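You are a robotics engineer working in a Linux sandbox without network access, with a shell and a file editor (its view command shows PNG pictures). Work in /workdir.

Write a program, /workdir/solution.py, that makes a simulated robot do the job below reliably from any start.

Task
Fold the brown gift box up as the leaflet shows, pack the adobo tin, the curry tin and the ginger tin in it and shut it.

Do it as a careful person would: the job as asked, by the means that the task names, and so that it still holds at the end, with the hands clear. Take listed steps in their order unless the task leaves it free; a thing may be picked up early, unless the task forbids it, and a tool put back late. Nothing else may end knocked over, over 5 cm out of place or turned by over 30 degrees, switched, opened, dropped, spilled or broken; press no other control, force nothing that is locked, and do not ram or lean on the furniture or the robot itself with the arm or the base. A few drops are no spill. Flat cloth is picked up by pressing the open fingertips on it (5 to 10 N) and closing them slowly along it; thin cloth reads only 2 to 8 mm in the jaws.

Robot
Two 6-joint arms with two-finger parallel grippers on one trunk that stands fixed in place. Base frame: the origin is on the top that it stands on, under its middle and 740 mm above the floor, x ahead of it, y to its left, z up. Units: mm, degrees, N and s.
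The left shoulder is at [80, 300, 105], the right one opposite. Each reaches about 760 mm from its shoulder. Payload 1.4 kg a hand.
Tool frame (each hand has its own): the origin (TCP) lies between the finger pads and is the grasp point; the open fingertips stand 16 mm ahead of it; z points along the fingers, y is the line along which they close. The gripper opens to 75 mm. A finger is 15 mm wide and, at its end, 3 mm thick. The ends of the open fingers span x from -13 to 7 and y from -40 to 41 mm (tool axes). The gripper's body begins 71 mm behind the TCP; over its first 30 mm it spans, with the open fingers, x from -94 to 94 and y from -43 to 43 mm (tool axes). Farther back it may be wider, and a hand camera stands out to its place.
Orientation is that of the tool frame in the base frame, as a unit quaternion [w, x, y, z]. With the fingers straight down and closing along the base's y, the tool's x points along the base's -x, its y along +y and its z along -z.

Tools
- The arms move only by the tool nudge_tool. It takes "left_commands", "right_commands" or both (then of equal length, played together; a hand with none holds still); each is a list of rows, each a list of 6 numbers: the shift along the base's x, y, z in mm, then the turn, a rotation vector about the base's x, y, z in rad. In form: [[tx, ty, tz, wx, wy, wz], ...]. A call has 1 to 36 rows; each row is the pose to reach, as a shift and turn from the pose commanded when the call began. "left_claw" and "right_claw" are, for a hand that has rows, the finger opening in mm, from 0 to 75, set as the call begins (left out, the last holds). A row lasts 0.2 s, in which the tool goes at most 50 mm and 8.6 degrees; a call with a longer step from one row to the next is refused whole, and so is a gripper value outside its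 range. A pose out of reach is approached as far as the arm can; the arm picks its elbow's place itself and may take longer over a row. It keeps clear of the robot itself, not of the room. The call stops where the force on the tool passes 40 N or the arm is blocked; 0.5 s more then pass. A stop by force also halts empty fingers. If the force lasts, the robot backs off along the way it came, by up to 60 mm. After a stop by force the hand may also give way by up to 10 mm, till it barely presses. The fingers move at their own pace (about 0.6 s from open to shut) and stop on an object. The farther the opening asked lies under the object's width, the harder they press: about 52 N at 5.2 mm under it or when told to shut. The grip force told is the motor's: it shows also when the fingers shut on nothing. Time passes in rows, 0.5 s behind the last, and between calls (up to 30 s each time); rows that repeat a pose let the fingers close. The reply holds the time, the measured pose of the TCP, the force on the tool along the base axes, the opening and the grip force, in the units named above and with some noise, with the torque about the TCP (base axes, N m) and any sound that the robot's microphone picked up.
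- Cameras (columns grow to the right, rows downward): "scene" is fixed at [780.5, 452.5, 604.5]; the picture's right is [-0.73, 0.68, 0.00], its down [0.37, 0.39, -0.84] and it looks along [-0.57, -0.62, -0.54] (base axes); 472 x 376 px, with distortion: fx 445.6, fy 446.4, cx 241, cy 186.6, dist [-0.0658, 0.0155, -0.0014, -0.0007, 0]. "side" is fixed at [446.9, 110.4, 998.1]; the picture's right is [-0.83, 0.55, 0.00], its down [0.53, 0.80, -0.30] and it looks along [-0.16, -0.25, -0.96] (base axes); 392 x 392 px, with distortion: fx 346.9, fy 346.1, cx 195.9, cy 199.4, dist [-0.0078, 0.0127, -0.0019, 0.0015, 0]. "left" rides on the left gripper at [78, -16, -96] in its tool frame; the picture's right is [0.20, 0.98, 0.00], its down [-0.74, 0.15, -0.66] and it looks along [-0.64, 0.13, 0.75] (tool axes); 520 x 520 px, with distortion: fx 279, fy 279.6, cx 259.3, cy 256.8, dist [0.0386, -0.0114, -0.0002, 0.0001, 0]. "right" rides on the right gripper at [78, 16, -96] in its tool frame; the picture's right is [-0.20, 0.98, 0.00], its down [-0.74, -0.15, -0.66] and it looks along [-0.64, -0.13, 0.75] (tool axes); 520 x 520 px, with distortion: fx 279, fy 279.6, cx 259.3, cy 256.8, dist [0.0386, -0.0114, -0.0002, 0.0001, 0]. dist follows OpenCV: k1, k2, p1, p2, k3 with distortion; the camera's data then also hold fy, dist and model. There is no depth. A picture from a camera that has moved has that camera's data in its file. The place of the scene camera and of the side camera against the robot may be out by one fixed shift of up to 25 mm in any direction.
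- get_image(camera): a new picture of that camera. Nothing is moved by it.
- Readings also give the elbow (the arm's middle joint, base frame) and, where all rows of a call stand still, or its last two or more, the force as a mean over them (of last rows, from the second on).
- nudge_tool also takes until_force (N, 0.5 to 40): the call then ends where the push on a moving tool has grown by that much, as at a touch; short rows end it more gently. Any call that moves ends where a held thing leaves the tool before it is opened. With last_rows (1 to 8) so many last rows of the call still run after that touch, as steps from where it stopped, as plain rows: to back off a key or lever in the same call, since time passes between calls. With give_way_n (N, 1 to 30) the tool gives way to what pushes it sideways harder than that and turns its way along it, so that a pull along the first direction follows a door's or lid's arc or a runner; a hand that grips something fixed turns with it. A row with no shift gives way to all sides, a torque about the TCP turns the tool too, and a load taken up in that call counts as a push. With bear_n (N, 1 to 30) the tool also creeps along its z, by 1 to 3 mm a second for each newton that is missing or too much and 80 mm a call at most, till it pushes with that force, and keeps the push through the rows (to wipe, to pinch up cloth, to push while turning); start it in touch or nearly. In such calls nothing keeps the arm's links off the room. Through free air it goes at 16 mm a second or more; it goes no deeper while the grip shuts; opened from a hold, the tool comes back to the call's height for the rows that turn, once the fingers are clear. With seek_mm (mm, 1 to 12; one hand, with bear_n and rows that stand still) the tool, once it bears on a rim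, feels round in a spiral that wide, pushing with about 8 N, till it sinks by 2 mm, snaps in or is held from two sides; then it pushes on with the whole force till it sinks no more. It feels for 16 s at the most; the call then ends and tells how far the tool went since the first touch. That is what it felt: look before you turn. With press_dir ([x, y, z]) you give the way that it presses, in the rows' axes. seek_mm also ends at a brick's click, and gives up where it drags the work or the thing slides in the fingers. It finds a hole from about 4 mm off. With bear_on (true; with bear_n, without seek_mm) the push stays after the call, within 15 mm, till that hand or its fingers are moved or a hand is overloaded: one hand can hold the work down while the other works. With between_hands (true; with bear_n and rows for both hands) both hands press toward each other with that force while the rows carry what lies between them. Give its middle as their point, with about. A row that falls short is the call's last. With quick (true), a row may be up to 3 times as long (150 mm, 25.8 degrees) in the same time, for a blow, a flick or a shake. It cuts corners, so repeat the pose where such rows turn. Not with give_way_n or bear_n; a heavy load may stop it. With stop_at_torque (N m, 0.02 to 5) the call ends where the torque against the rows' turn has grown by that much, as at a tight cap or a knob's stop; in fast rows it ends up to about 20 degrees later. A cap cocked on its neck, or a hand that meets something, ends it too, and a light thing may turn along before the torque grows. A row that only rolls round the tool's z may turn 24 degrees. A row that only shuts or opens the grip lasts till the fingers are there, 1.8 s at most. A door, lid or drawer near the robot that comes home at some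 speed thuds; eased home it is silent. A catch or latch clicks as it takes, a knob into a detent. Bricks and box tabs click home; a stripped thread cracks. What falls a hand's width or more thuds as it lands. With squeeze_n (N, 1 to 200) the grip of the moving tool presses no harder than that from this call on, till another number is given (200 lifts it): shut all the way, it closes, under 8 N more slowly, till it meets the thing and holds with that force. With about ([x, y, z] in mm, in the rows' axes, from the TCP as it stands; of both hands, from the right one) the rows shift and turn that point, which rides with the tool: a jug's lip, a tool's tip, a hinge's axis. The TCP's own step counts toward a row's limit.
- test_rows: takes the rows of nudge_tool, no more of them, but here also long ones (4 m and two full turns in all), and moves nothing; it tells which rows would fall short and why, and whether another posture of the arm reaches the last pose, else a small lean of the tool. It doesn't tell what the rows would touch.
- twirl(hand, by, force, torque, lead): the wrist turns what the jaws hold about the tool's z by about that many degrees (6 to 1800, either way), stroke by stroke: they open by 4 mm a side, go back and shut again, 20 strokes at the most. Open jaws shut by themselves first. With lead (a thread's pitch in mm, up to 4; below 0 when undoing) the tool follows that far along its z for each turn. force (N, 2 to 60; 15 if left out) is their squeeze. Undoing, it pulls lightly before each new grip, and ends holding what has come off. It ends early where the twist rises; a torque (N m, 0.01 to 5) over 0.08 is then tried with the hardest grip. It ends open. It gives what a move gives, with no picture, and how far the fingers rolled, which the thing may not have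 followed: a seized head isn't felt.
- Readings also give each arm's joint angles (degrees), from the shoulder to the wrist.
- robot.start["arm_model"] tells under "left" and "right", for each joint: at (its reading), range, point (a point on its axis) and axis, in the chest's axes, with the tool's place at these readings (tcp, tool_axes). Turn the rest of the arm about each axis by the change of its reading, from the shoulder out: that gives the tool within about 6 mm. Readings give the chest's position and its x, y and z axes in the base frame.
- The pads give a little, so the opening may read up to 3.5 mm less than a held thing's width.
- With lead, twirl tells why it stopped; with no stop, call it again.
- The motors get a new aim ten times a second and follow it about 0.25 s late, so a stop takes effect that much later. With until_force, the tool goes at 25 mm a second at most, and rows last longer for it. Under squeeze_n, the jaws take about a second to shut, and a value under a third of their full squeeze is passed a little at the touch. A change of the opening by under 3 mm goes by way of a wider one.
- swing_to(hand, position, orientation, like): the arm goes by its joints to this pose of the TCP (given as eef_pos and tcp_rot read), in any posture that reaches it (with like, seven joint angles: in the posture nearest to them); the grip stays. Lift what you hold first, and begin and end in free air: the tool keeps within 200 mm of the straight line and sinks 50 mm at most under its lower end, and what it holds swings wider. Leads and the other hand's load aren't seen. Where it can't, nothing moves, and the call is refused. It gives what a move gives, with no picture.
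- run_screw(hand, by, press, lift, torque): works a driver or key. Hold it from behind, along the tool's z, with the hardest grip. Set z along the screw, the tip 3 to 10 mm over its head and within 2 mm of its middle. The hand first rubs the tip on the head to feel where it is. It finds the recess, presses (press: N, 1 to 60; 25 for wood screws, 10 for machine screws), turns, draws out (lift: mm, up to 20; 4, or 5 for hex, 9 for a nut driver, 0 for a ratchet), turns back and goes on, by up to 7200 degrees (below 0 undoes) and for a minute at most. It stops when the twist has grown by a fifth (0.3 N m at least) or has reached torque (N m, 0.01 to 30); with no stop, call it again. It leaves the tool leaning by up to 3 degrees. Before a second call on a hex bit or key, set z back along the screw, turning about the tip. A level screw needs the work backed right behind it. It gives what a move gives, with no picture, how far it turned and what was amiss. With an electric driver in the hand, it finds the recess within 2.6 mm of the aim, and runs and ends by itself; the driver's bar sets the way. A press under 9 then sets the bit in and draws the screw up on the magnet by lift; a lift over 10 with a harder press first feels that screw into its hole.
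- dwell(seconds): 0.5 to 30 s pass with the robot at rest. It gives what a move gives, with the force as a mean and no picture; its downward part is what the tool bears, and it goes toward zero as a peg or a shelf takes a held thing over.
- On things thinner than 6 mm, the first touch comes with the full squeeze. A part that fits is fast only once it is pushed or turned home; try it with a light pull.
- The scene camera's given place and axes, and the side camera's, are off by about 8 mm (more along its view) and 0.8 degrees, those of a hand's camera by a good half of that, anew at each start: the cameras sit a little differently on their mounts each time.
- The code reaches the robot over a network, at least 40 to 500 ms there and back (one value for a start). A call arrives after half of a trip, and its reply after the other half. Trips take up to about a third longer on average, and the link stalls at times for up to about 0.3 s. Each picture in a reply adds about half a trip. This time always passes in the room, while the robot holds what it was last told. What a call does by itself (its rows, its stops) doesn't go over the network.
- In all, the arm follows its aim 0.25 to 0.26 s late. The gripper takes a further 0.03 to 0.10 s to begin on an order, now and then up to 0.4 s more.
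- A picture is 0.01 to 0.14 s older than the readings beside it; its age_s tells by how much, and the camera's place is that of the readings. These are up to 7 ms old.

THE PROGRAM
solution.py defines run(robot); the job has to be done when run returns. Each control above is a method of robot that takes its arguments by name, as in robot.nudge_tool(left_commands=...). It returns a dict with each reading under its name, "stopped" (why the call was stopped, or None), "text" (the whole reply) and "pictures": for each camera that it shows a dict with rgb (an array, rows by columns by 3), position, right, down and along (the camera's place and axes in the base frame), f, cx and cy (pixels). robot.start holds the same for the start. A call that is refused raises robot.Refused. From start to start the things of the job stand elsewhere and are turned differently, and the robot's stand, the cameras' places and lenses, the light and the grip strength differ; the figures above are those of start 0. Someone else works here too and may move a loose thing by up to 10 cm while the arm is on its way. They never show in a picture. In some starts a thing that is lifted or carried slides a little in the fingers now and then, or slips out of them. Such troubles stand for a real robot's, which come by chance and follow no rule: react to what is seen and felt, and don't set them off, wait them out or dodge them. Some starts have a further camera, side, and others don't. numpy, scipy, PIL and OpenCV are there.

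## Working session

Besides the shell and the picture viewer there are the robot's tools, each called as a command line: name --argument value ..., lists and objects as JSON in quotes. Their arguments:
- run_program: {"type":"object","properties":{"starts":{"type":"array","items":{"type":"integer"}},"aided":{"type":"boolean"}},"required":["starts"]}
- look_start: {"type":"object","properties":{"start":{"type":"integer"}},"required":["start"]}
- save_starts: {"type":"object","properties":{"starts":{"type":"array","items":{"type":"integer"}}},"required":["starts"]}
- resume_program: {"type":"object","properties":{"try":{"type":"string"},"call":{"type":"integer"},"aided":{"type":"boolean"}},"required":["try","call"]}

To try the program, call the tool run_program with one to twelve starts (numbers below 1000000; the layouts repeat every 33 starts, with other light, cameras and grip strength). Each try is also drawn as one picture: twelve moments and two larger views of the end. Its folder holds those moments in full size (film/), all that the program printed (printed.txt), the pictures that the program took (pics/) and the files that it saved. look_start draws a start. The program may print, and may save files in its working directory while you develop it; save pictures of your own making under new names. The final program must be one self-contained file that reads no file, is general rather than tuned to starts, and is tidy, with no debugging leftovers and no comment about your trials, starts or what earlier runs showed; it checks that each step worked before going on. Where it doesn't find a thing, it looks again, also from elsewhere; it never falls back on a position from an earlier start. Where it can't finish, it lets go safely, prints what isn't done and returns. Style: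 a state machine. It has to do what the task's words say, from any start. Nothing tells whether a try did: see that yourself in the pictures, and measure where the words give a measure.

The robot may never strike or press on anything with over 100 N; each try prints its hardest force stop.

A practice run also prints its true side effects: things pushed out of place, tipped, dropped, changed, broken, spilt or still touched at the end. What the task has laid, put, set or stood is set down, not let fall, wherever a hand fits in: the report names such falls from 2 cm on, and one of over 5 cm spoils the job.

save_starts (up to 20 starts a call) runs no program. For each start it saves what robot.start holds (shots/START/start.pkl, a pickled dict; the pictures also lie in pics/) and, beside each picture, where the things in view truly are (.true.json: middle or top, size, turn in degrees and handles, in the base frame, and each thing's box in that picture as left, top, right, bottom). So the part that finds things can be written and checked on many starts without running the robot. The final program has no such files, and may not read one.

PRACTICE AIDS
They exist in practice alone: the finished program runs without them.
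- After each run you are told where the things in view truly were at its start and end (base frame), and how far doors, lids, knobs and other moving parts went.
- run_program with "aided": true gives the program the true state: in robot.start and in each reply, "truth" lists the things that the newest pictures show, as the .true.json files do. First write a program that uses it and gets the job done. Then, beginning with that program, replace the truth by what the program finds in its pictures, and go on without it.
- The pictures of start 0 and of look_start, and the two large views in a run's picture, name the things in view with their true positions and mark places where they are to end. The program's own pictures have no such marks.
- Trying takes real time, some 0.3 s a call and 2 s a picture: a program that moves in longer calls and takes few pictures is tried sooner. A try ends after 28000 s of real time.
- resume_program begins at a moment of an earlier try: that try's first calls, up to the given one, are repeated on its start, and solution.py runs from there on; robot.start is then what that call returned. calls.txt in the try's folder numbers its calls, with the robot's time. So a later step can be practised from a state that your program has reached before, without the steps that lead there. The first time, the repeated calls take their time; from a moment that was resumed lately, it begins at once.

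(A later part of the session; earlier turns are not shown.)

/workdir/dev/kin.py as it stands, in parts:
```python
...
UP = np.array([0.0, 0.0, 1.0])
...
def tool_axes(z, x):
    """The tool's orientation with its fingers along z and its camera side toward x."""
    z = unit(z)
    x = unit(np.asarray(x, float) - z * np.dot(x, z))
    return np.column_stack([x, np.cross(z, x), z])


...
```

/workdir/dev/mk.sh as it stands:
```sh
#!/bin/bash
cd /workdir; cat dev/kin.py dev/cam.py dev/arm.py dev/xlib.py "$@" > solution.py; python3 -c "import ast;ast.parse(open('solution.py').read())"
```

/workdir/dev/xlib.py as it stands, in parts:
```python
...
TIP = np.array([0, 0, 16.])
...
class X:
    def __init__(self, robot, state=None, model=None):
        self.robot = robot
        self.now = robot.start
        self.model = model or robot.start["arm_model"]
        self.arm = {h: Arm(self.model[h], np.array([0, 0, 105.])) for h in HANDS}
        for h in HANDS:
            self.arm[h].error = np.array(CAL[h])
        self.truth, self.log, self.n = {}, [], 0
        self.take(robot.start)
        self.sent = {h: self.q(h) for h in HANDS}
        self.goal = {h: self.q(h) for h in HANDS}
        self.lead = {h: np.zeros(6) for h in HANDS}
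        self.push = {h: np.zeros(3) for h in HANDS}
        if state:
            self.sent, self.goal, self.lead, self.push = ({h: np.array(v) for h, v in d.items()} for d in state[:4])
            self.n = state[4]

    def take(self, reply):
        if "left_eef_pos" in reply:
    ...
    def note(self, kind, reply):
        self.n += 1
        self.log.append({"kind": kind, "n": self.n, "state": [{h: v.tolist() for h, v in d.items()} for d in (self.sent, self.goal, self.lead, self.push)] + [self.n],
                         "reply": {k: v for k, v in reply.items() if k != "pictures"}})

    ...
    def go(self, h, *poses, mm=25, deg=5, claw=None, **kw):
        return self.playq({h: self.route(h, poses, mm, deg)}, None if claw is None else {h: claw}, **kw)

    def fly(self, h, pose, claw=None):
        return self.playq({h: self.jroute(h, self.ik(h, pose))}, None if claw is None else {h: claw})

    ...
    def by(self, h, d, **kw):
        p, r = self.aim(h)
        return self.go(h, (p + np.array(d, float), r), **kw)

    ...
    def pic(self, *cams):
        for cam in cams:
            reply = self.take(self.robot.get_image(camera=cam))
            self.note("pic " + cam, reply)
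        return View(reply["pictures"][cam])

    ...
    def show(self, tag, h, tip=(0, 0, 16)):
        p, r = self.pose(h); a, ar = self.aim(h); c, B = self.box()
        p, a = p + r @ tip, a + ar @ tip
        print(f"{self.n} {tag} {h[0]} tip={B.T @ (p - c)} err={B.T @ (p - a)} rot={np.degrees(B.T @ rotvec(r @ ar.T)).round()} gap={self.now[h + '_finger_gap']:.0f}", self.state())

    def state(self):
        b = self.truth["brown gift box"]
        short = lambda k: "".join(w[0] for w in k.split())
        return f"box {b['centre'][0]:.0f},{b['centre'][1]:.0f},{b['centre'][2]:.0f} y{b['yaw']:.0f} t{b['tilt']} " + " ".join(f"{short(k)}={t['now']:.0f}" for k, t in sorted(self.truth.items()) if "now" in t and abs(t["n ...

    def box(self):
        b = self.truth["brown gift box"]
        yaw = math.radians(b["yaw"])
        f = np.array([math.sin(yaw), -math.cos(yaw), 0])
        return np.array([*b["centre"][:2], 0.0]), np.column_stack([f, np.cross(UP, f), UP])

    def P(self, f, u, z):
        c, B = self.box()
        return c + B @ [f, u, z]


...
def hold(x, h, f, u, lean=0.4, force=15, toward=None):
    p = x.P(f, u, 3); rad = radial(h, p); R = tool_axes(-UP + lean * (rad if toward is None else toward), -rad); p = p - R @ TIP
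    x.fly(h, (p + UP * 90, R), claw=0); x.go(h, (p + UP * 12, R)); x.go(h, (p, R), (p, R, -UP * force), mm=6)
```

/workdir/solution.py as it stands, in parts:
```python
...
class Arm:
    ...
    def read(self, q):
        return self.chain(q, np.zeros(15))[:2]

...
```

```bash
cd /workdir && python3 dev/mont.py last left 3 500 1 3 100 80 400 380 2>&1 | tail -1; cat dev/mont.py
```

```text
ValueError: max() iterable argument is empty
import sys,glob,cv2,numpy as np,os
d=sys.argv[1]
if d=='last': d=sorted(glob.glob('/workdir/runs/*'))[-1]
elif not os.path.isdir(d): d=glob.glob(f'/workdir/runs/{int(d):03d}_*')[0]
cams=sys.argv[2].split(','); cols=int(sys.argv[3]); w=int(sys.argv[4])
lo,hi=(int(sys.argv[5]),int(sys.argv[6])) if len(sys.argv)>6 else (1,9999)
crop=list(map(int,sys.argv[7:11])) if len(sys.argv)>10 else None
fs=[f for f in sorted(glob.glob(d+'/pics/*.png')) if os.path.basename(f)[:-4].split('_')[1] in cams and lo<=int(os.path.basename(f).split('_')[0])<=hi]
ims=[]
for f in fs:
    im=cv2.imread(f)
    if crop and ('scene' in f or 'side' in f): im=im[crop[1]:crop[3],crop[0]:crop[2]]
    im=cv2.resize(im,(w,int(w*im.shape[0]/im.shape[1])),interpolation=cv2.INTER_CUBIC if w>im.shape[1] else cv2.INTER_AREA)
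    cv2.putText(im,os.path.basename(f)[:-4],(4,16),0,.55,(0,0,255),2); ims.append(im)
h=max(i.shape[0] for i in ims)
ims=[np.pad(i,((0,h-i.shape[0]),(0,0),(0,0))) for i in ims]
while len(ims)%cols: ims.append(ims[0]*0)
cv2.imwrite('/workdir/tmp/a.png',np.vstack([np.hstack(ims[i:i+cols]) for i in range(0,len(ims),cols)]))
print(d,len(fs))
```

View /workdir/tmp/a.png

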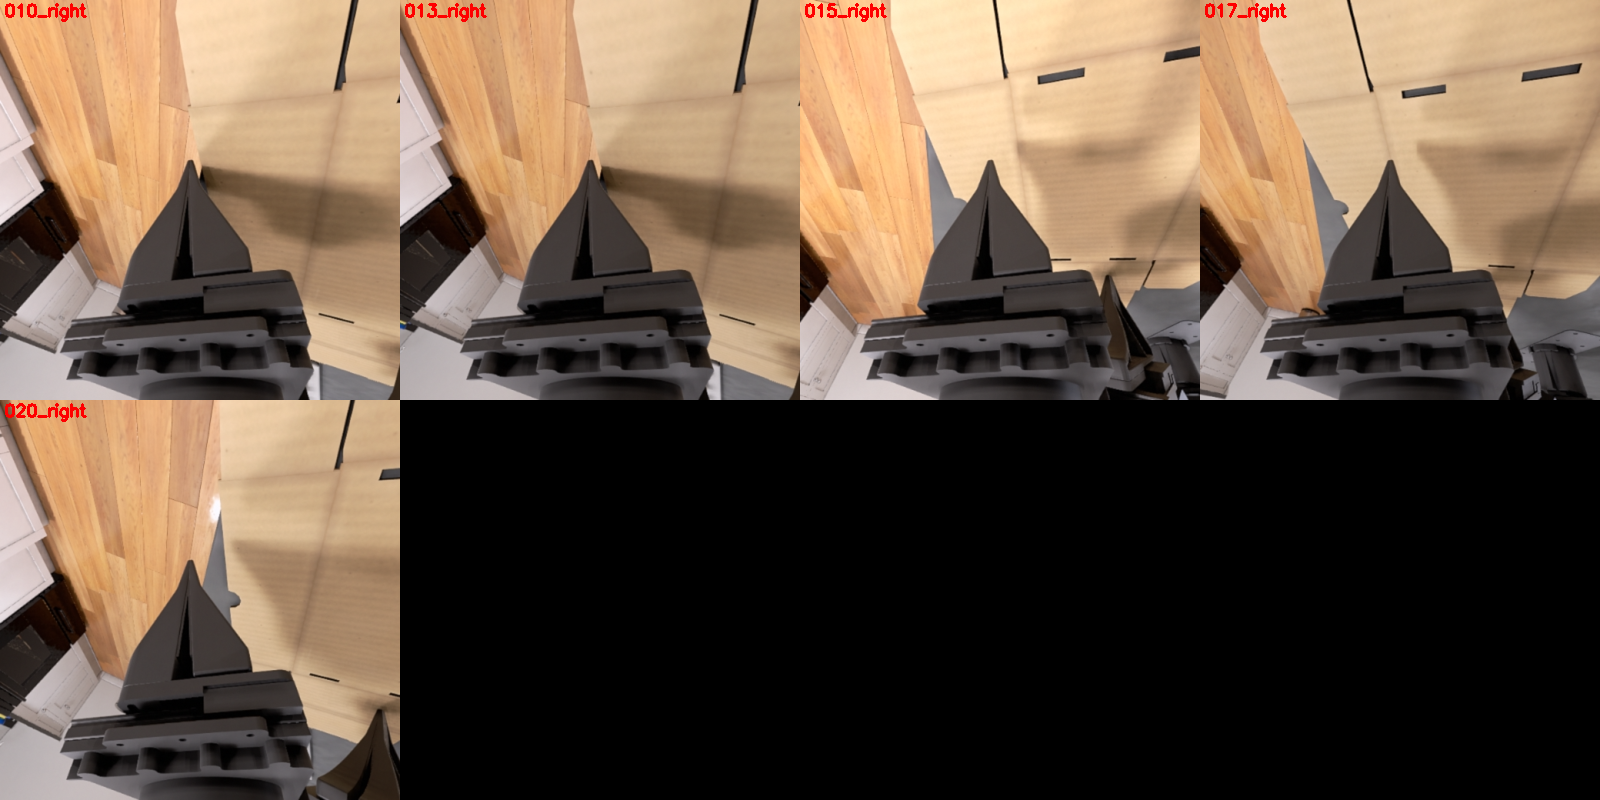

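```bash
cd /workdir && sed -i "s/if crop and ('scene' in f or 'side' in f)/if crop/" dev/mont.py && python3 dev/mont.py last left 3 450 1 15 130 80 400 350
```

```text
/workdir/runs/017_start24 3
```

View /workdir/tmp/a.png

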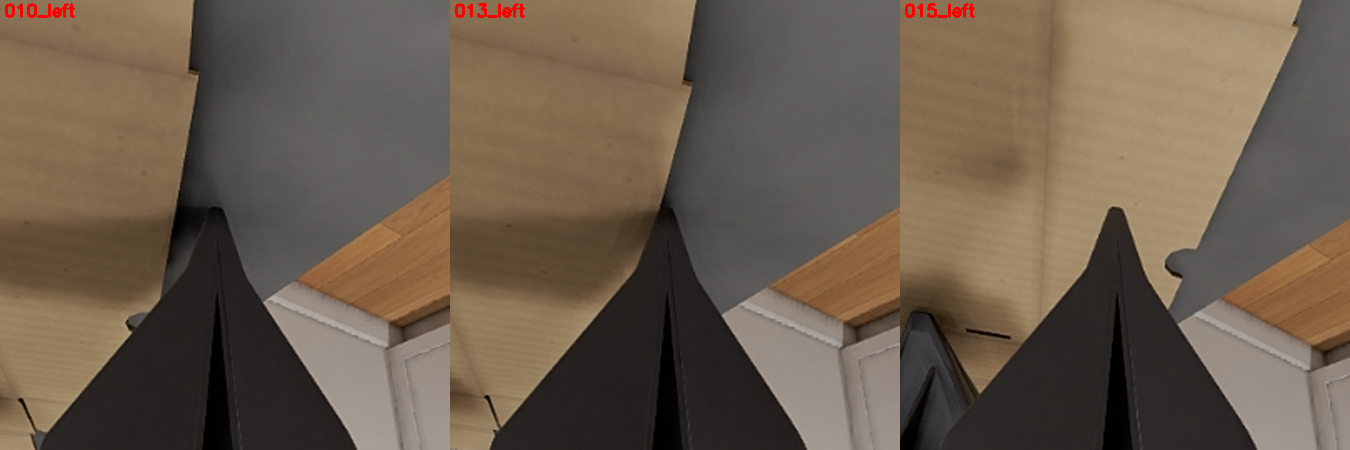

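```bash
cd /workdir && cat > dev/e11.py <<'EOF'

def main(x):
    def drag(loc, d, z=-8, mm=20):
        R = tool_axes(-UP, [-1, 0, 0]); p = x.P(*loc, 0) - R @ TIP
        x.fly("right", (p + UP * 40, R), claw=0); x.go("right", (p + UP * 8, R)); x.go("right", (p + UP * z, R), mm=6)
        x.go("right", (p + UP * z + d, R), mm=mm); x.by("right", [0, 0, 50]); x.pic("side")
    drag((60, -20), np.array([-10, -170, 0])); drag((60, -20), np.array([-30, -140, 0]))
    x.fly("right", (np.array([330, -380, 120.]), tool_axes(-UP, [-1, 0, 0])))
    print(x.state())
    hold(x, "left", 10, 95, force=20, lean=0.7)
    h = "right"; x.pic("side")
    def trial(name, tilt, N, gap, xdir, U=-50, follow=0, mm=20):
        c, B = x.box(); f, u = B[:, 0], B[:, 1]
        def T(ang, F=(0, 0, 0), r=64.5, dz=0):
            t = math.radians(tilt - follow * ang); a = math.radians(ang)
            Rr = tool_axes(-f * math.sin(t) - UP * math.cos(t), B @ xdir)
            tip = TIP + [0, gap / 2 * np.sign(Rr[:, 1] @ f), 0]
            return x.P(64 + r * math.cos(a), U, r * math.sin(a) + dz + 2) - Rr @ tip, Rr, B @ F
        r0 = 64.5 + (0 if gap else 2 if xdir[1] else 5)
        x.fly(h, T(0, r=r0 + 8, dz=35), claw=gap)
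        x.go(h, T(0, r=r0 + 8, dz=8), T(0, r=r0 + 8), T(0, (0, 0, -3), r=r0 + 8), mm=8)
        x.go(h, T(0, (-N - 2, 0, -3), r=r0), T(0, (-N, 0, -1), r=r0), mm=5)
        x.go(h, *[T(a, (-N * math.cos(math.radians(a)), 0, -N * math.sin(math.radians(a)) + 1), r=r0) for a in (10, 20)], mm=mm)
        x.pic(h); x.pic("side"); print(name, tilt, N, x.n, x.state())
        x.go(h, T(20, r=r0 + 20, dz=10), mm=20)
    trial("closed y", 0, 4, 0, (0, -1, 0))
    trial("closed y", 12, 4, 0, (0, -1, 0))
    trial("closed +x", 5, 4, 0, (-1, 0, 0))
    trial("pad", 0, 4, 40, (0, -1, 0))
    trial("pad", -6, 4, 75, (0, -1, 0))
    trial("pad follow", -6, 4, 75, (0, -1, 0), follow=0.7)
    trial("pad", -6, 7, 75, (0, -1, 0))
EOF
dev/mk.sh dev/e11.py
```

```text
(no output)
```

run_program --starts '[24]' --aided true

```text
start 24: the program ran to its end; ended at 117 s after 67 calls; force stops 0; side effects: gift box is still touched; picture: runs/018_start24/film.png
truly, at the start (base frame, mm): brown gift box middle [325.0, 6.0, 2.0], turned 112.0 degrees; adobo tin middle [277.0, 308.0, 17.0], turned 20.0 degrees; brown gift box inside top [321.0, 4.0, 3.0], turned 112.0 degrees; curry tin middle [234.0, 385.0, 17.0], turned 29.0 degrees; ginger tin middle [192.0, 462.0, 17.0], turned 38.0 degrees; brown gift box left inner wall middle [401.0, -187.0, 2.0], turned to 0.0 degrees (shut 90.0, open 0.0); brown gift box left wall top middle [388.0, -154.0, 2.0], turned to 0.0 degrees (shut 90.0, open 0.0); brown gift box left outer wall middle [375.0, -121.0, 2.0], turned to 0.0 degrees (shut 90.0, open 0.0); brown gift box left back ear middle [284.0, -149.0, 2.0], turned to 0.0 degrees (shut 90.0, open 0.0); brown gift box left front ear middle [461.0, -79.0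, 2.0], turned to -0.0 degrees (shut 90.0, open 0.0); white tin board middle [234.0, 385.0, 4.0], turned 29.0 degrees; brown gift box left lid wing middle [189.0, -173.0, 2.0], turned to 0.0 degrees (shut 90.0, open 0.0); brown gift box back wall middle [235.0, -30.0, 2.0], turned to -0.0 degrees (shut 90.0, open 0.0); brown gift box front wall middle [414.0, 41.0, 2.0], turned to 0.0 degrees (shut 90.0, open 0.0); brown gift box lid middle [147.0, -65.0, 2.0], turned to -0.0 degrees (shut 90.0, open 0.0); brown gift box tuck flap middle [62.0, -99.0, 2.0], turned to -0.0 degrees (shut 90.0, open 0.0)
truly, at the end (base frame, mm): brown gift box middle [301.0, -151.0, 2.0], turned 87.0 degrees; adobo tin middle [277.0, 308.0, 17.0], turned 20.0 degrees; brown gift box inside top [297.0, -151.0, 3.0], turned 87.0 degrees; curry tin middle [234.0, 385.0, 17.0], turned 29.0 degrees; ginger tin middle [192.0, 462.0, 17.0], turned 38.0 degrees; brown gift box right outer wall middle [307.0, -15.0, 2.0], turned to 0.5 degrees (shut 90.0, open 0.0); brown gift box front wall middle [397.0, -155.0, 2.0], turned to 0.0 degrees (shut 90.0, open 0.0); brown gift box right wall top middle [308.0, 21.0, 2.0], turned to -0.1 degrees (shut 90.0, open 0.0); brown gift box left front ear middle [390.0, -284.0, 2.0], turned to 0.1 degrees (shut 90.0, open 0.0); brown gift box right front ear middle [402.0, -27.0, 2.0], turned to 1.2 degrees (shut 90.0, open 0.0); brown gift box right back ear middle [211.0, -18.0, 2.0], turned to 1.1 degrees (shut 90.0, open 0.0); brown gift box right inner wall middle [310.0, 56.0, 2.0], turned to -0.0 degrees (shut 90.0, open 0.0); brown gift box left outer wall middle [295.0, -287.0, 2.0], turned to 0.2 degrees (shut 90.0, open 0.0); brown gift box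 back wall middle [204.0, -147.0, 2.0], turned to 0.0 degrees (shut 90.0, open 0.0); brown gift box left wall top middle [293.0, -323.0, 2.0], turned to -0.2 degrees (shut 90.0, open 0.0); brown gift box left inner wall middle [291.0, -358.0, 2.0], turned to -0.1 degrees (shut 90.0, open 0.0)
truly, parts that move: brown gift box left inner wall turns from 90 (shut) to 0 (open) degrees: 0 at the start, -0.2 to 0 on the way, -0.1 at the end; brown gift box left wall top turns from 90 (shut) to 0 (open) degrees: 0 at the start, -0.3 to 0 on the way, -0.2 at the end; brown gift box left outer wall turns from 90 (shut) to 0 (open) degrees: 0 at the start, 0 to 0.6 on the way, 0.2 at the end; brown gift box left back ear turns from 90 (shut) to 0 (open) degrees: 0 at the start, 0 to 0 on the way, 0 at the end; brown gift box left front ear turns from 90 (shut) to 0 (open) degrees: -0 at the start, -0 to 0.1 on the way, 0.1 at the end; brown gift box left lid wing turns from 90 (shut) to 0 (open) degrees: 0 at the start, 0 to 0.1 on the way, 0.1 at the end; brown gift box back wall turns from 90 (shut) to 0 (open) degrees: -0 at the start, -0 to -0 on the way, 0 at the end; brown gift box front wall turns from 90 (shut) to 0 (open) degrees: 0 at the start, 0 to 6.2 on the way, 0 at the end
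box 311,-149,2 y93 t0 
closed y 0 4 24 box 308,-151,5 y91 t2 fw=6 rbe=2 rfe=2 rlw=2 row=2
closed y 12 4 31 box 307,-151,2 y91 t0 fw=1 rbe=1 rfe=1 rlw=1
closed +x 5 4 38 box 302,-151,2 y88 t0 fw=1 rbe=1 rfe=1 rlw=1 row=1
pad 0 4 45 box 302,-151,2 y88 t0 rbe=1 rfe=1 rlw=1 row=1
pad -6 4 52 box 302,-151,2 y88 t0 rbe=1 rfe=1 rlw=1 row=1
pad follow -6 4 59 box 302,-151,2 y88 t0 rbe=1 rfe=1 rlw=1 row=1
pad -6 7 66 box 301,-151,2 y87 t0 rbe=1 rfe=1 rlw=1
```

```bash
cd /workdir
cat > dev/rs.sh <<'EOF'
#!/bin/bash
# rs.sh RUN CALL files... : solution.py that resumes after that call
cd /workdir; r=$1; n=$2; shift 2; dev/mk.sh "$@"
python3 - $r $n <<'EOP'
import sys,glob,pickle
d=glob.glob(f'runs/{int(sys.argv[1]):03d}_*')[0]; L=pickle.load(open(d+'/log.pkl','rb')); n=int(sys.argv[2])
e=[e for e in L['log'] if e['n']==n][0]; assert 'pic' not in e['kind'],e['kind']
open('solution.py','a').write(f"\nRESUME = ({e['state']!r}, {L['model']!r})\n"); print(d,n,e['kind'])
EOP
EOF
chmod +x dev/rs.sh
python3 - <<'EOF'
s=open('/workdir/dev/xlib.py').read()
s=s.replace("+ [self.n],","+ [self.n, dict(self.truth)],")
s=s.replace("            self.n = state[4]\n","            self.n = state[4]\n            self.truth = state[5] if len(state) > 5 else {}\n")
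open('/workdir/dev/xlib.py','w').write(s)
EOF
cat runs/018_start24/calls.txt | head -24 | cut -c1-100
python3 - <<'EOF'
s=open('/workdir/dev/e11.py').read()
a=s.index("    drag((60, -20)"); b=s.index('    h = "right"')
s=s[:a]+'''    x.pic("side")
    hold(x, "left", -10, 50, force=20, lean=0.8)
'''+s[b:s.index('    trial("closed y", 0')]+'''    trial("closed y", 0, 4, 0, (0, -1, 0))
    trial("closed y", -10, 5, 0, (0, -1, 0), follow=0.5)
    trial("pad", 4, 4, 75, (0, -1, 0))
    trial("pad follow", 4, 4, 75, (0, -1, 0), follow=0.7)
    trial("pad", 4, 7, 75, (0, -1, 0))
    trial("pad slow", 4, 7, 75, (0, -1, 0), mm=2)
'''
open('/workdir/dev/e11.py','w').write(s)
EOF
```

```text
1 3.9 s nudge_tool
2 5.4 s nudge_tool
3 7.0 s nudge_tool
4 9.8 s nudge_tool
5 11.3 s nudge_tool
6 11.5 s get_image
7 13.3 s nudge_tool
8 14.8 s nudge_tool
9 16.4 s nudge_tool
10 19.1 s nudge_tool
11 20.5 s nudge_tool
12 20.7 s get_image
13 23.2 s nudge_tool
14 31.0 s nudge_tool
15 32.3 s nudge_tool
16 34.1 s nudge_tool
17 37.8 s nudge_tool
18 38.0 s get_image
19 43.7 s nudge_tool
20 46.2 s nudge_tool
21 48.2 s nudge_tool
22 49.7 s nudge_tool
23 49.9 s get_image
24 50.0 s get_image
```

```bash
cd /workdir && dev/rs.sh 18 13 dev/e11.py
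```

```text
runs/018_start24 13 nudge
```

resume_program --try "018_start24" --call 13 --aided true

```text
start 24: the program ran to its end; ended at 104 s after 48 calls; force stops 0; side effects: gift box is still touched; picture: runs/019_start24/film.png
truly, at the start (base frame, mm): brown gift box middle [325.0, 6.0, 2.0], turned 112.0 degrees; adobo tin middle [277.0, 308.0, 17.0], turned 20.0 degrees; brown gift box inside top [321.0, 4.0, 3.0], turned 112.0 degrees; curry tin middle [234.0, 385.0, 17.0], turned 29.0 degrees; ginger tin middle [192.0, 462.0, 17.0], turned 38.0 degrees; brown gift box left inner wall middle [401.0, -187.0, 2.0], turned to 0.0 degrees (shut 90.0, open 0.0); brown gift box left wall top middle [388.0, -154.0, 2.0], turned to 0.0 degrees (shut 90.0, open 0.0); brown gift box left outer wall middle [375.0, -121.0, 2.0], turned to 0.0 degrees (shut 90.0, open 0.0); brown gift box left back ear middle [284.0, -149.0, 2.0], turned to 0.0 degrees (shut 90.0, open 0.0); brown gift box left front ear middle [461.0, -79.0, 2.0], turned to -0.0 degrees (shut 90.0, open 0.0); white tin board middle [234.0, 385.0, 4.0], turned 29.0 degrees; brown gift box left lid wing middle [189.0, -173.0, 2.0], turned to 0.0 degrees (shut 90.0, open 0.0); brown gift box back wall middle [235.0, -30.0, 2.0], turned to -0.0 degrees (shut 90.0, open 0.0); brown gift box front wall middle [414.0, 41.0, 2.0], turned to 0.0 degrees (shut 90.0, open 0.0); brown gift box lid middle [147.0, -65.0, 2.0], turned to -0.0 degrees (shut 90.0, open 0.0); brown gift box tuck flap middle [62.0, -99.0, 2.0], turned to -0.0 degrees (shut 90.0, open 0.0)
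truly, at the end (base frame, mm): brown gift box middle [298.0, -151.0, 2.0], turned 86.0 degrees; adobo tin middle [277.0, 308.0, 17.0], turned 20.0 degrees; brown gift box inside top [294.0, -151.0, 3.0], turned 86.0 degrees; curry tin middle [234.0, 385.0, 17.0], turned 29.0 degrees; ginger tin middle [192.0, 462.0, 17.0], turned 38.0 degrees; brown gift box front wall middle [394.0, -157.0, 2.0], turned to 0.0 degrees (shut 90.0, open 0.0); brown gift box right outer wall middle [306.0, -15.0, 2.0], turned to 0.0 degrees (shut 90.0, open 0.0); brown gift box left front ear middle [385.0, -285.0, 2.0], turned to 0.0 degrees (shut 90.0, open 0.0); brown gift box back wall middle [202.0, -145.0, 2.0], turned to 0.0 degrees (shut 90.0, open 0.0); brown gift box right back ear middle [211.0, -17.0, 2.0], turned to 0.1 degrees (shut 90.0, open 0.0); brown gift box right wall top middle [309.0, 20.0, 2.0], turned to -0.0 degrees (shut 90.0, open 0.0); brown gift box right front ear middle [401.0, -29.0, 2.0], turned to 0.0 degrees (shut 90.0, open 0.0); brown gift box left outer wall middle [290.0, -287.0, 2.0], turned to 0.2 degrees (shut 90.0, open 0.0); brown gift box right inner wall middle [311.0, 56.0, 2.0], turned to -0.0 degrees (shut 90.0, open 0.0); brown gift box left wall top middle [287.0, -323.0, 2.0], turned to -0.0 degrees (shut 90.0, open 0.0); brown gift box lid middle [107.0, -139.0, 2.0], turned to -0.0 degrees (shut 90.0, open 0.0)
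truly, parts that move: brown gift box left inner wall turns from 90 (shut) to 0 (open) degrees: 0 at the start, 0 to 0 on the way, -0 at the end; brown gift box left wall top turns from 90 (shut) to 0 (open) degrees: 0 at the start, 0 to 0 on the way, -0 at the end; brown gift box left outer wall turns from 90 (shut) to 0 (open) degrees: 0 at the start, 0 to 0.2 on the way, 0.2 at the end; brown gift box left back ear turns from 90 (shut) to 0 (open) degrees: 0 at the start, 0 to 0.1 on the way, 0.1 at the end; brown gift box left front ear turns from 90 (shut) to 0 (open) degrees: -0 at the start, -0 to -0 on the way, 0 at the end; brown gift box left lid wing turns from 90 (shut) to 0 (open) degrees: 0 at the start, 0 to 0.1 on the way, 0.1 at the end; brown gift box back wall turns from 90 (shut) to 0 (open) degrees: -0 at the start, -0 to -0 on the way, 0 at the end; brown gift box front wall turns from 90 (shut) to 0 (open) degrees: 0 at the start, 0 to 9.2 on the way, 0 at the end
closed y 0 4 25 box 311,-147,2 y93 t0 
closed y -10 5 32 box 307,-148,2 y91 t0 
pad 4 4 39 box 307,-148,2 y91 t0 
pad follow 4 4 46 box 306,-149,2 y90 t0 
pad 4 7 53 box 303,-150,2 y89 t0 
pad slow 4 7 60 box 298,-151,2 y87 t0 fw=9
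```

```bash
cd /workdir
cat > dev/p1.py <<'EOF'

cosd = lambda a: math.cos(math.radians(a)); sind = lambda a: math.sin(math.radians(a))
def tipat(p, R, F=(0, 0, 0), tip=TIP): return p - R @ tip, R, np.array(F, float)
def drag(x, h, loc, d, z=-8, mm=20):
    R = tool_axes(-UP, [-1, 0, 0]); p = x.P(*loc, 0) - R @ TIP
    x.fly(h, (p + UP * 40, R), claw=0); x.go(h, (p + UP * 8, R)); x.go(h, (p + UP * z, R), mm=6)
    x.go(h, (p + UP * z + d, R), mm=mm); x.by(h, [0, 0, 50]); x.pic("side")
def S(x, tag, h, cams=("side", "scene")): x.pic(*cams); x.show(tag, h)

def raise_front(x, h, U):
    c, B = x.box(); f, u = B[:, 0], B[:, 1]
    R = tool_axes(-UP, -u)
    T = lambda a, z, F=(0, 0, 0): tipat(c + B @ [a, U, z], R, B @ F)
    x.fly(h, T(142, 50), claw=0); x.go(h, T(142, -22), mm=12); S(x, "below", h, (h,))
    x.go(h, T(132, -22, (-3, 0, 0)), mm=6)
    x.go(h, *[T(68 + 64 * cosd(a), 64 * sind(a) - 22, (-3, 0, 1.5)) for a in (15, 30, 45, 60)], mm=10); S(x, "60", h)
    x.go(h, T(70, 40, (-3, 0, 0)), T(50, 40, (-4, 0, -1)), mm=8); S(x, "120", h)
    x.go(h, T(125, 45), T(130, 90), mm=15); S(x, "off", h)

def grip_front(x, h, U):
    c, B = x.box(); f, u = B[:, 0], B[:, 1]
    R = tool_axes(-UP, -u)
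    T = lambda a, z, F=(0, 0, 0): tipat(c + B @ [a, U, z], R, B @ F)
    x.go(h, T(85, 90), claw=75); x.go(h, T(85, 30), mm=15); x.go(h, T(64, 30), mm=6, claw=0, hold=4); S(x, "grip", h)

def stand(x, h, U):
    c, B = x.box(); f, u = B[:, 0], B[:, 1]
    def T(th, Nz):
        w = max(90, th + 15); d = B @ [cosd(w), 0, sind(w)]
        p = c + B @ [-64 + 128 * cosd(th), U, 2 + 128 * sind(th)] + 28 * d
        Fh = (2.3 * th + Nz * 128 * cosd(th)) / (128 * max(0.5, sind(th))) if Nz else 0
        return tipat(p, tool_axes(-d, -u), B @ [-Fh, 0, -Nz])
    x.go(h, *[T(th, max(0, (th - 40) / 7)) for th in range(10, 91, 10)], mm=12); S(x, "90", h)
    x.go(h, *[T(th, 7) for th in (100, 110, 120)], mm=10); S(x, "120", h)
    x.go(h, *[T(th, max(0, (th - 70) / 7)) for th in range(110, -1, -10)], mm=12); S(x, "down", h)
EOF
cat > dev/e12.py <<'EOF'

def main(x):
    x.pic("side")
    drag(x, "right", (0, -20), np.array([95, 0, 0]))
    x.fly("right", (np.array([420, -330, 100.]), tool_axes(-UP, [-1, 0, 0])))
    hold(x, "left", -15, 45, force=20, lean=0.9); x.pic("side"); print(x.state())
    raise_front(x, "right", -50)
    grip_front(x, "right", -40)
    x.by("left", [0, 0, 0]); x.by("left", [0, 60, 120]); x.fly("left", (np.array([330, 380, 150.]), tool_axes([0.3, 0, -1], [-1, 0, 0])))
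    stand(x, "right", -40)
EOF
dev/rs.sh 18 13 dev/p1.py dev/e12.py
```

```text
runs/018_start24 13 nudge
```

resume_program --try "018_start24" --call 13 --aided true

```text
start 24: the program ran to its end; ended at 99 s after 43 calls; force stops 1, the hardest at 40 N; side effects: none; picture: runs/020_start24/film.png
truly, at the start (base frame, mm): brown gift box middle [325.0, 6.0, 2.0], turned 112.0 degrees; adobo tin middle [277.0, 308.0, 17.0], turned 20.0 degrees; brown gift box inside top [321.0, 4.0, 3.0], turned 112.0 degrees; curry tin middle [234.0, 385.0, 17.0], turned 29.0 degrees; ginger tin middle [192.0, 462.0, 17.0], turned 38.0 degrees; brown gift box left inner wall middle [401.0, -187.0, 2.0], turned to 0.0 degrees (shut 90.0, open 0.0); brown gift box left wall top middle [388.0, -154.0, 2.0], turned to 0.0 degrees (shut 90.0, open 0.0); brown gift box left outer wall middle [375.0, -121.0, 2.0], turned to 0.0 degrees (shut 90.0, open 0.0); brown gift box left back ear middle [284.0, -149.0, 2.0], turned to 0.0 degrees (shut 90.0, open 0.0); brown gift box left front ear middle [461.0, -79.0, 2.0], turned to -0.0 degrees (shut 90.0, open 0.0); white tin board middle [234.0, 385.0, 4.0], turned 29.0 degrees; brown gift box left lid wing middle [189.0, -173.0, 2.0], turned to 0.0 degrees (shut 90.0, open 0.0); brown gift box back wall middle [235.0, -30.0, 2.0], turned to -0.0 degrees (shut 90.0, open 0.0); brown gift box front wall middle [414.0, 41.0, 2.0], turned to 0.0 degrees (shut 90.0, open 0.0); brown gift box lid middle [147.0, -65.0, 2.0], turned to -0.0 degrees (shut 90.0, open 0.0); brown gift box tuck flap middle [62.0, -99.0, 2.0], turned to -0.0 degrees (shut 90.0, open 0.0)
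truly, at the end (base frame, mm): brown gift box middle [335.0, -149.0, 2.0], turned 88.0 degrees; adobo tin middle [277.0, 308.0, 17.0], turned 20.0 degrees; brown gift box inside top [331.0, -149.0, 3.0], turned 88.0 degrees; curry tin middle [234.0, 385.0, 17.0], turned 29.0 degrees; ginger tin middle [192.0, 462.0, 17.0], turned 38.0 degrees; brown gift box front wall middle [431.0, -152.0, 2.0], turned to 1.2 degrees (shut 90.0, open 0.0); brown gift box left front ear middle [426.0, -280.0, 2.0], turned to 0.0 degrees (shut 90.0, open 0.0); brown gift box left outer wall middle [331.0, -285.0, 2.0], turned to 0.0 degrees (shut 90.0, open 0.0); brown gift box left wall top middle [330.0, -321.0, 2.0], turned to -0.0 degrees (shut 90.0, open 0.0); white tin board middle [234.0, 385.0, 4.0], turned 29.0 degrees; brown gift box back wall middle [239.0, -146.0, 2.0], turned to 0.0 degrees (shut 90.0, open 0.0); brown gift box right front ear middle [434.0, -23.0, 2.0], turned to 0.0 degrees (shut 90.0, open 0.0); brown gift box right outer wall middle [339.0, -13.0, 2.0], turned to 0.1 degrees (shut 90.0, open 0.0); brown gift box left inner wall middle [329.0, -356.0, 2.0], turned to 0.0 degrees (shut 90.0, open 0.0); brown gift box left back ear middle [236.0, -274.0, 2.0], turned to 0.2 degrees (shut 90.0, open 0.0); brown gift box right wall top middle [340.0, 23.0, 2.0], turned to -0.0 degrees (shut 90.0, open 0.0)
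truly, parts that move: brown gift box left inner wall turns from 90 (shut) to 0 (open) degrees: 0 at the start, 0 to 0 on the way, 0 at the end; brown gift box left wall top turns from 90 (shut) to 0 (open) degrees: 0 at the start, 0 to 0 on the way, -0 at the end; brown gift box left outer wall turns from 90 (shut) to 0 (open) degrees: 0 at the start, 0 to 0 on the way, 0 at the end; brown gift box left back ear turns from 90 (shut) to 0 (open) degrees: 0 at the start, 0 to 0.2 on the way, 0.2 at the end; brown gift box left front ear turns from 90 (shut) to 0 (open) degrees: -0 at the start, -0 to -0 on the way, 0 at the end; brown gift box left lid wing turns from 90 (shut) to 0 (open) degrees: 0 at the start, 0 to 0.1 on the way, 0.1 at the end; brown gift box back wall turns from 90 (shut) to 0 (open) degrees: -0 at the start, -0 to -0 on the way, 0 at the end; brown gift box front wall turns from 90 (shut) to 0 (open) degrees: 0 at the start, 0 to 1.3 on the way, 1.2 at the end
STOPPED 25 stopped in row 14 (left hand): the arm was blocked (hand on something outside); the commanded pose is now the measured one
box 358,-144,2 y95 t0 
29 below r tip=[141.7 -46.6 -31.4] err=[-0.3  3.4 -9.4] rot=[-1.  1. -0.] gap=0 box 358,-144,2 y95 t0 
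33 60 r tip=[108.3 -38.9  24.1] err=[-19.8  -7.2  -9.4] rot=[-4.  5. -1.] gap=0 box 335,-149,2 y88 t0 fw=1
36 120 r tip=[ 53.2 -48.3  20.4] err=[-25.4 -10.6 -19.6] rot=[-3.  6. -2.] gap=0 box 335,-149,2 y88 t0 fw=1
39 off r tip=[155.4 -28.3  80.1] err=[-2.5 -0.3 -9.9] rot=[-2.  0. -0.] gap=0 box 335,-149,2 y88 t0 fw=1
STOPPED 42 stopped in row 2 (right hand): the force on the tool passed its limit at 40 N (the readings are from after the stop) (hand on the other arm); the commanded pose is now the measured one
44 grip r tip=[ 85.3 -36.8  32.5] err=[0. 0. 0.] rot=[0. 0. 0.] gap=66 box 335,-149,2 y88 t0 fw=1
50 90 r tip=[-86.9 -35.8 167.1] err=[-15.7   4.2  10.1] rot=[3. 3. 0.] gap=66 box 335,-149,2 y88 t0 fw=1
53 120 r tip=[-154.8  -30.9  140.6] err=[-7.   9.1  8. ] rot=[3. 2. 0.] gap=66 box 335,-149,2 y88 t0 fw=1
56 down r tip=[ 66.7 -33.   51.2] err=[ 2.7  7.  21.2] rot=[ 3. -2. -0.] gap=66 box 335,-149,2 y88 t0 fw=1
```

```bash
cd /workdir; ls; ls dev runs | head -80
```

```text
dev
pics
runs
shots
solution.py
start0
tmp
dev:
arm.py
base.py
cam.py
e1.py
e10.py
e11.py
e12.py
e2.py
e3.py
e4.py
e5.py
e6.py
e7.py
e8.py
e9.py
kin.py
mk.sh
mont.py
out.sh
p1.py
rs.sh
xlib.py

runs:
003_start0
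004_start24
005_start24
006_start24
007_start24
008_start24
009_start24
010_start24
011_start24
012_start24
013_start24
014_start24
015_start24
016_start24
017_start24
018_start24
019_start24
020_start24
```

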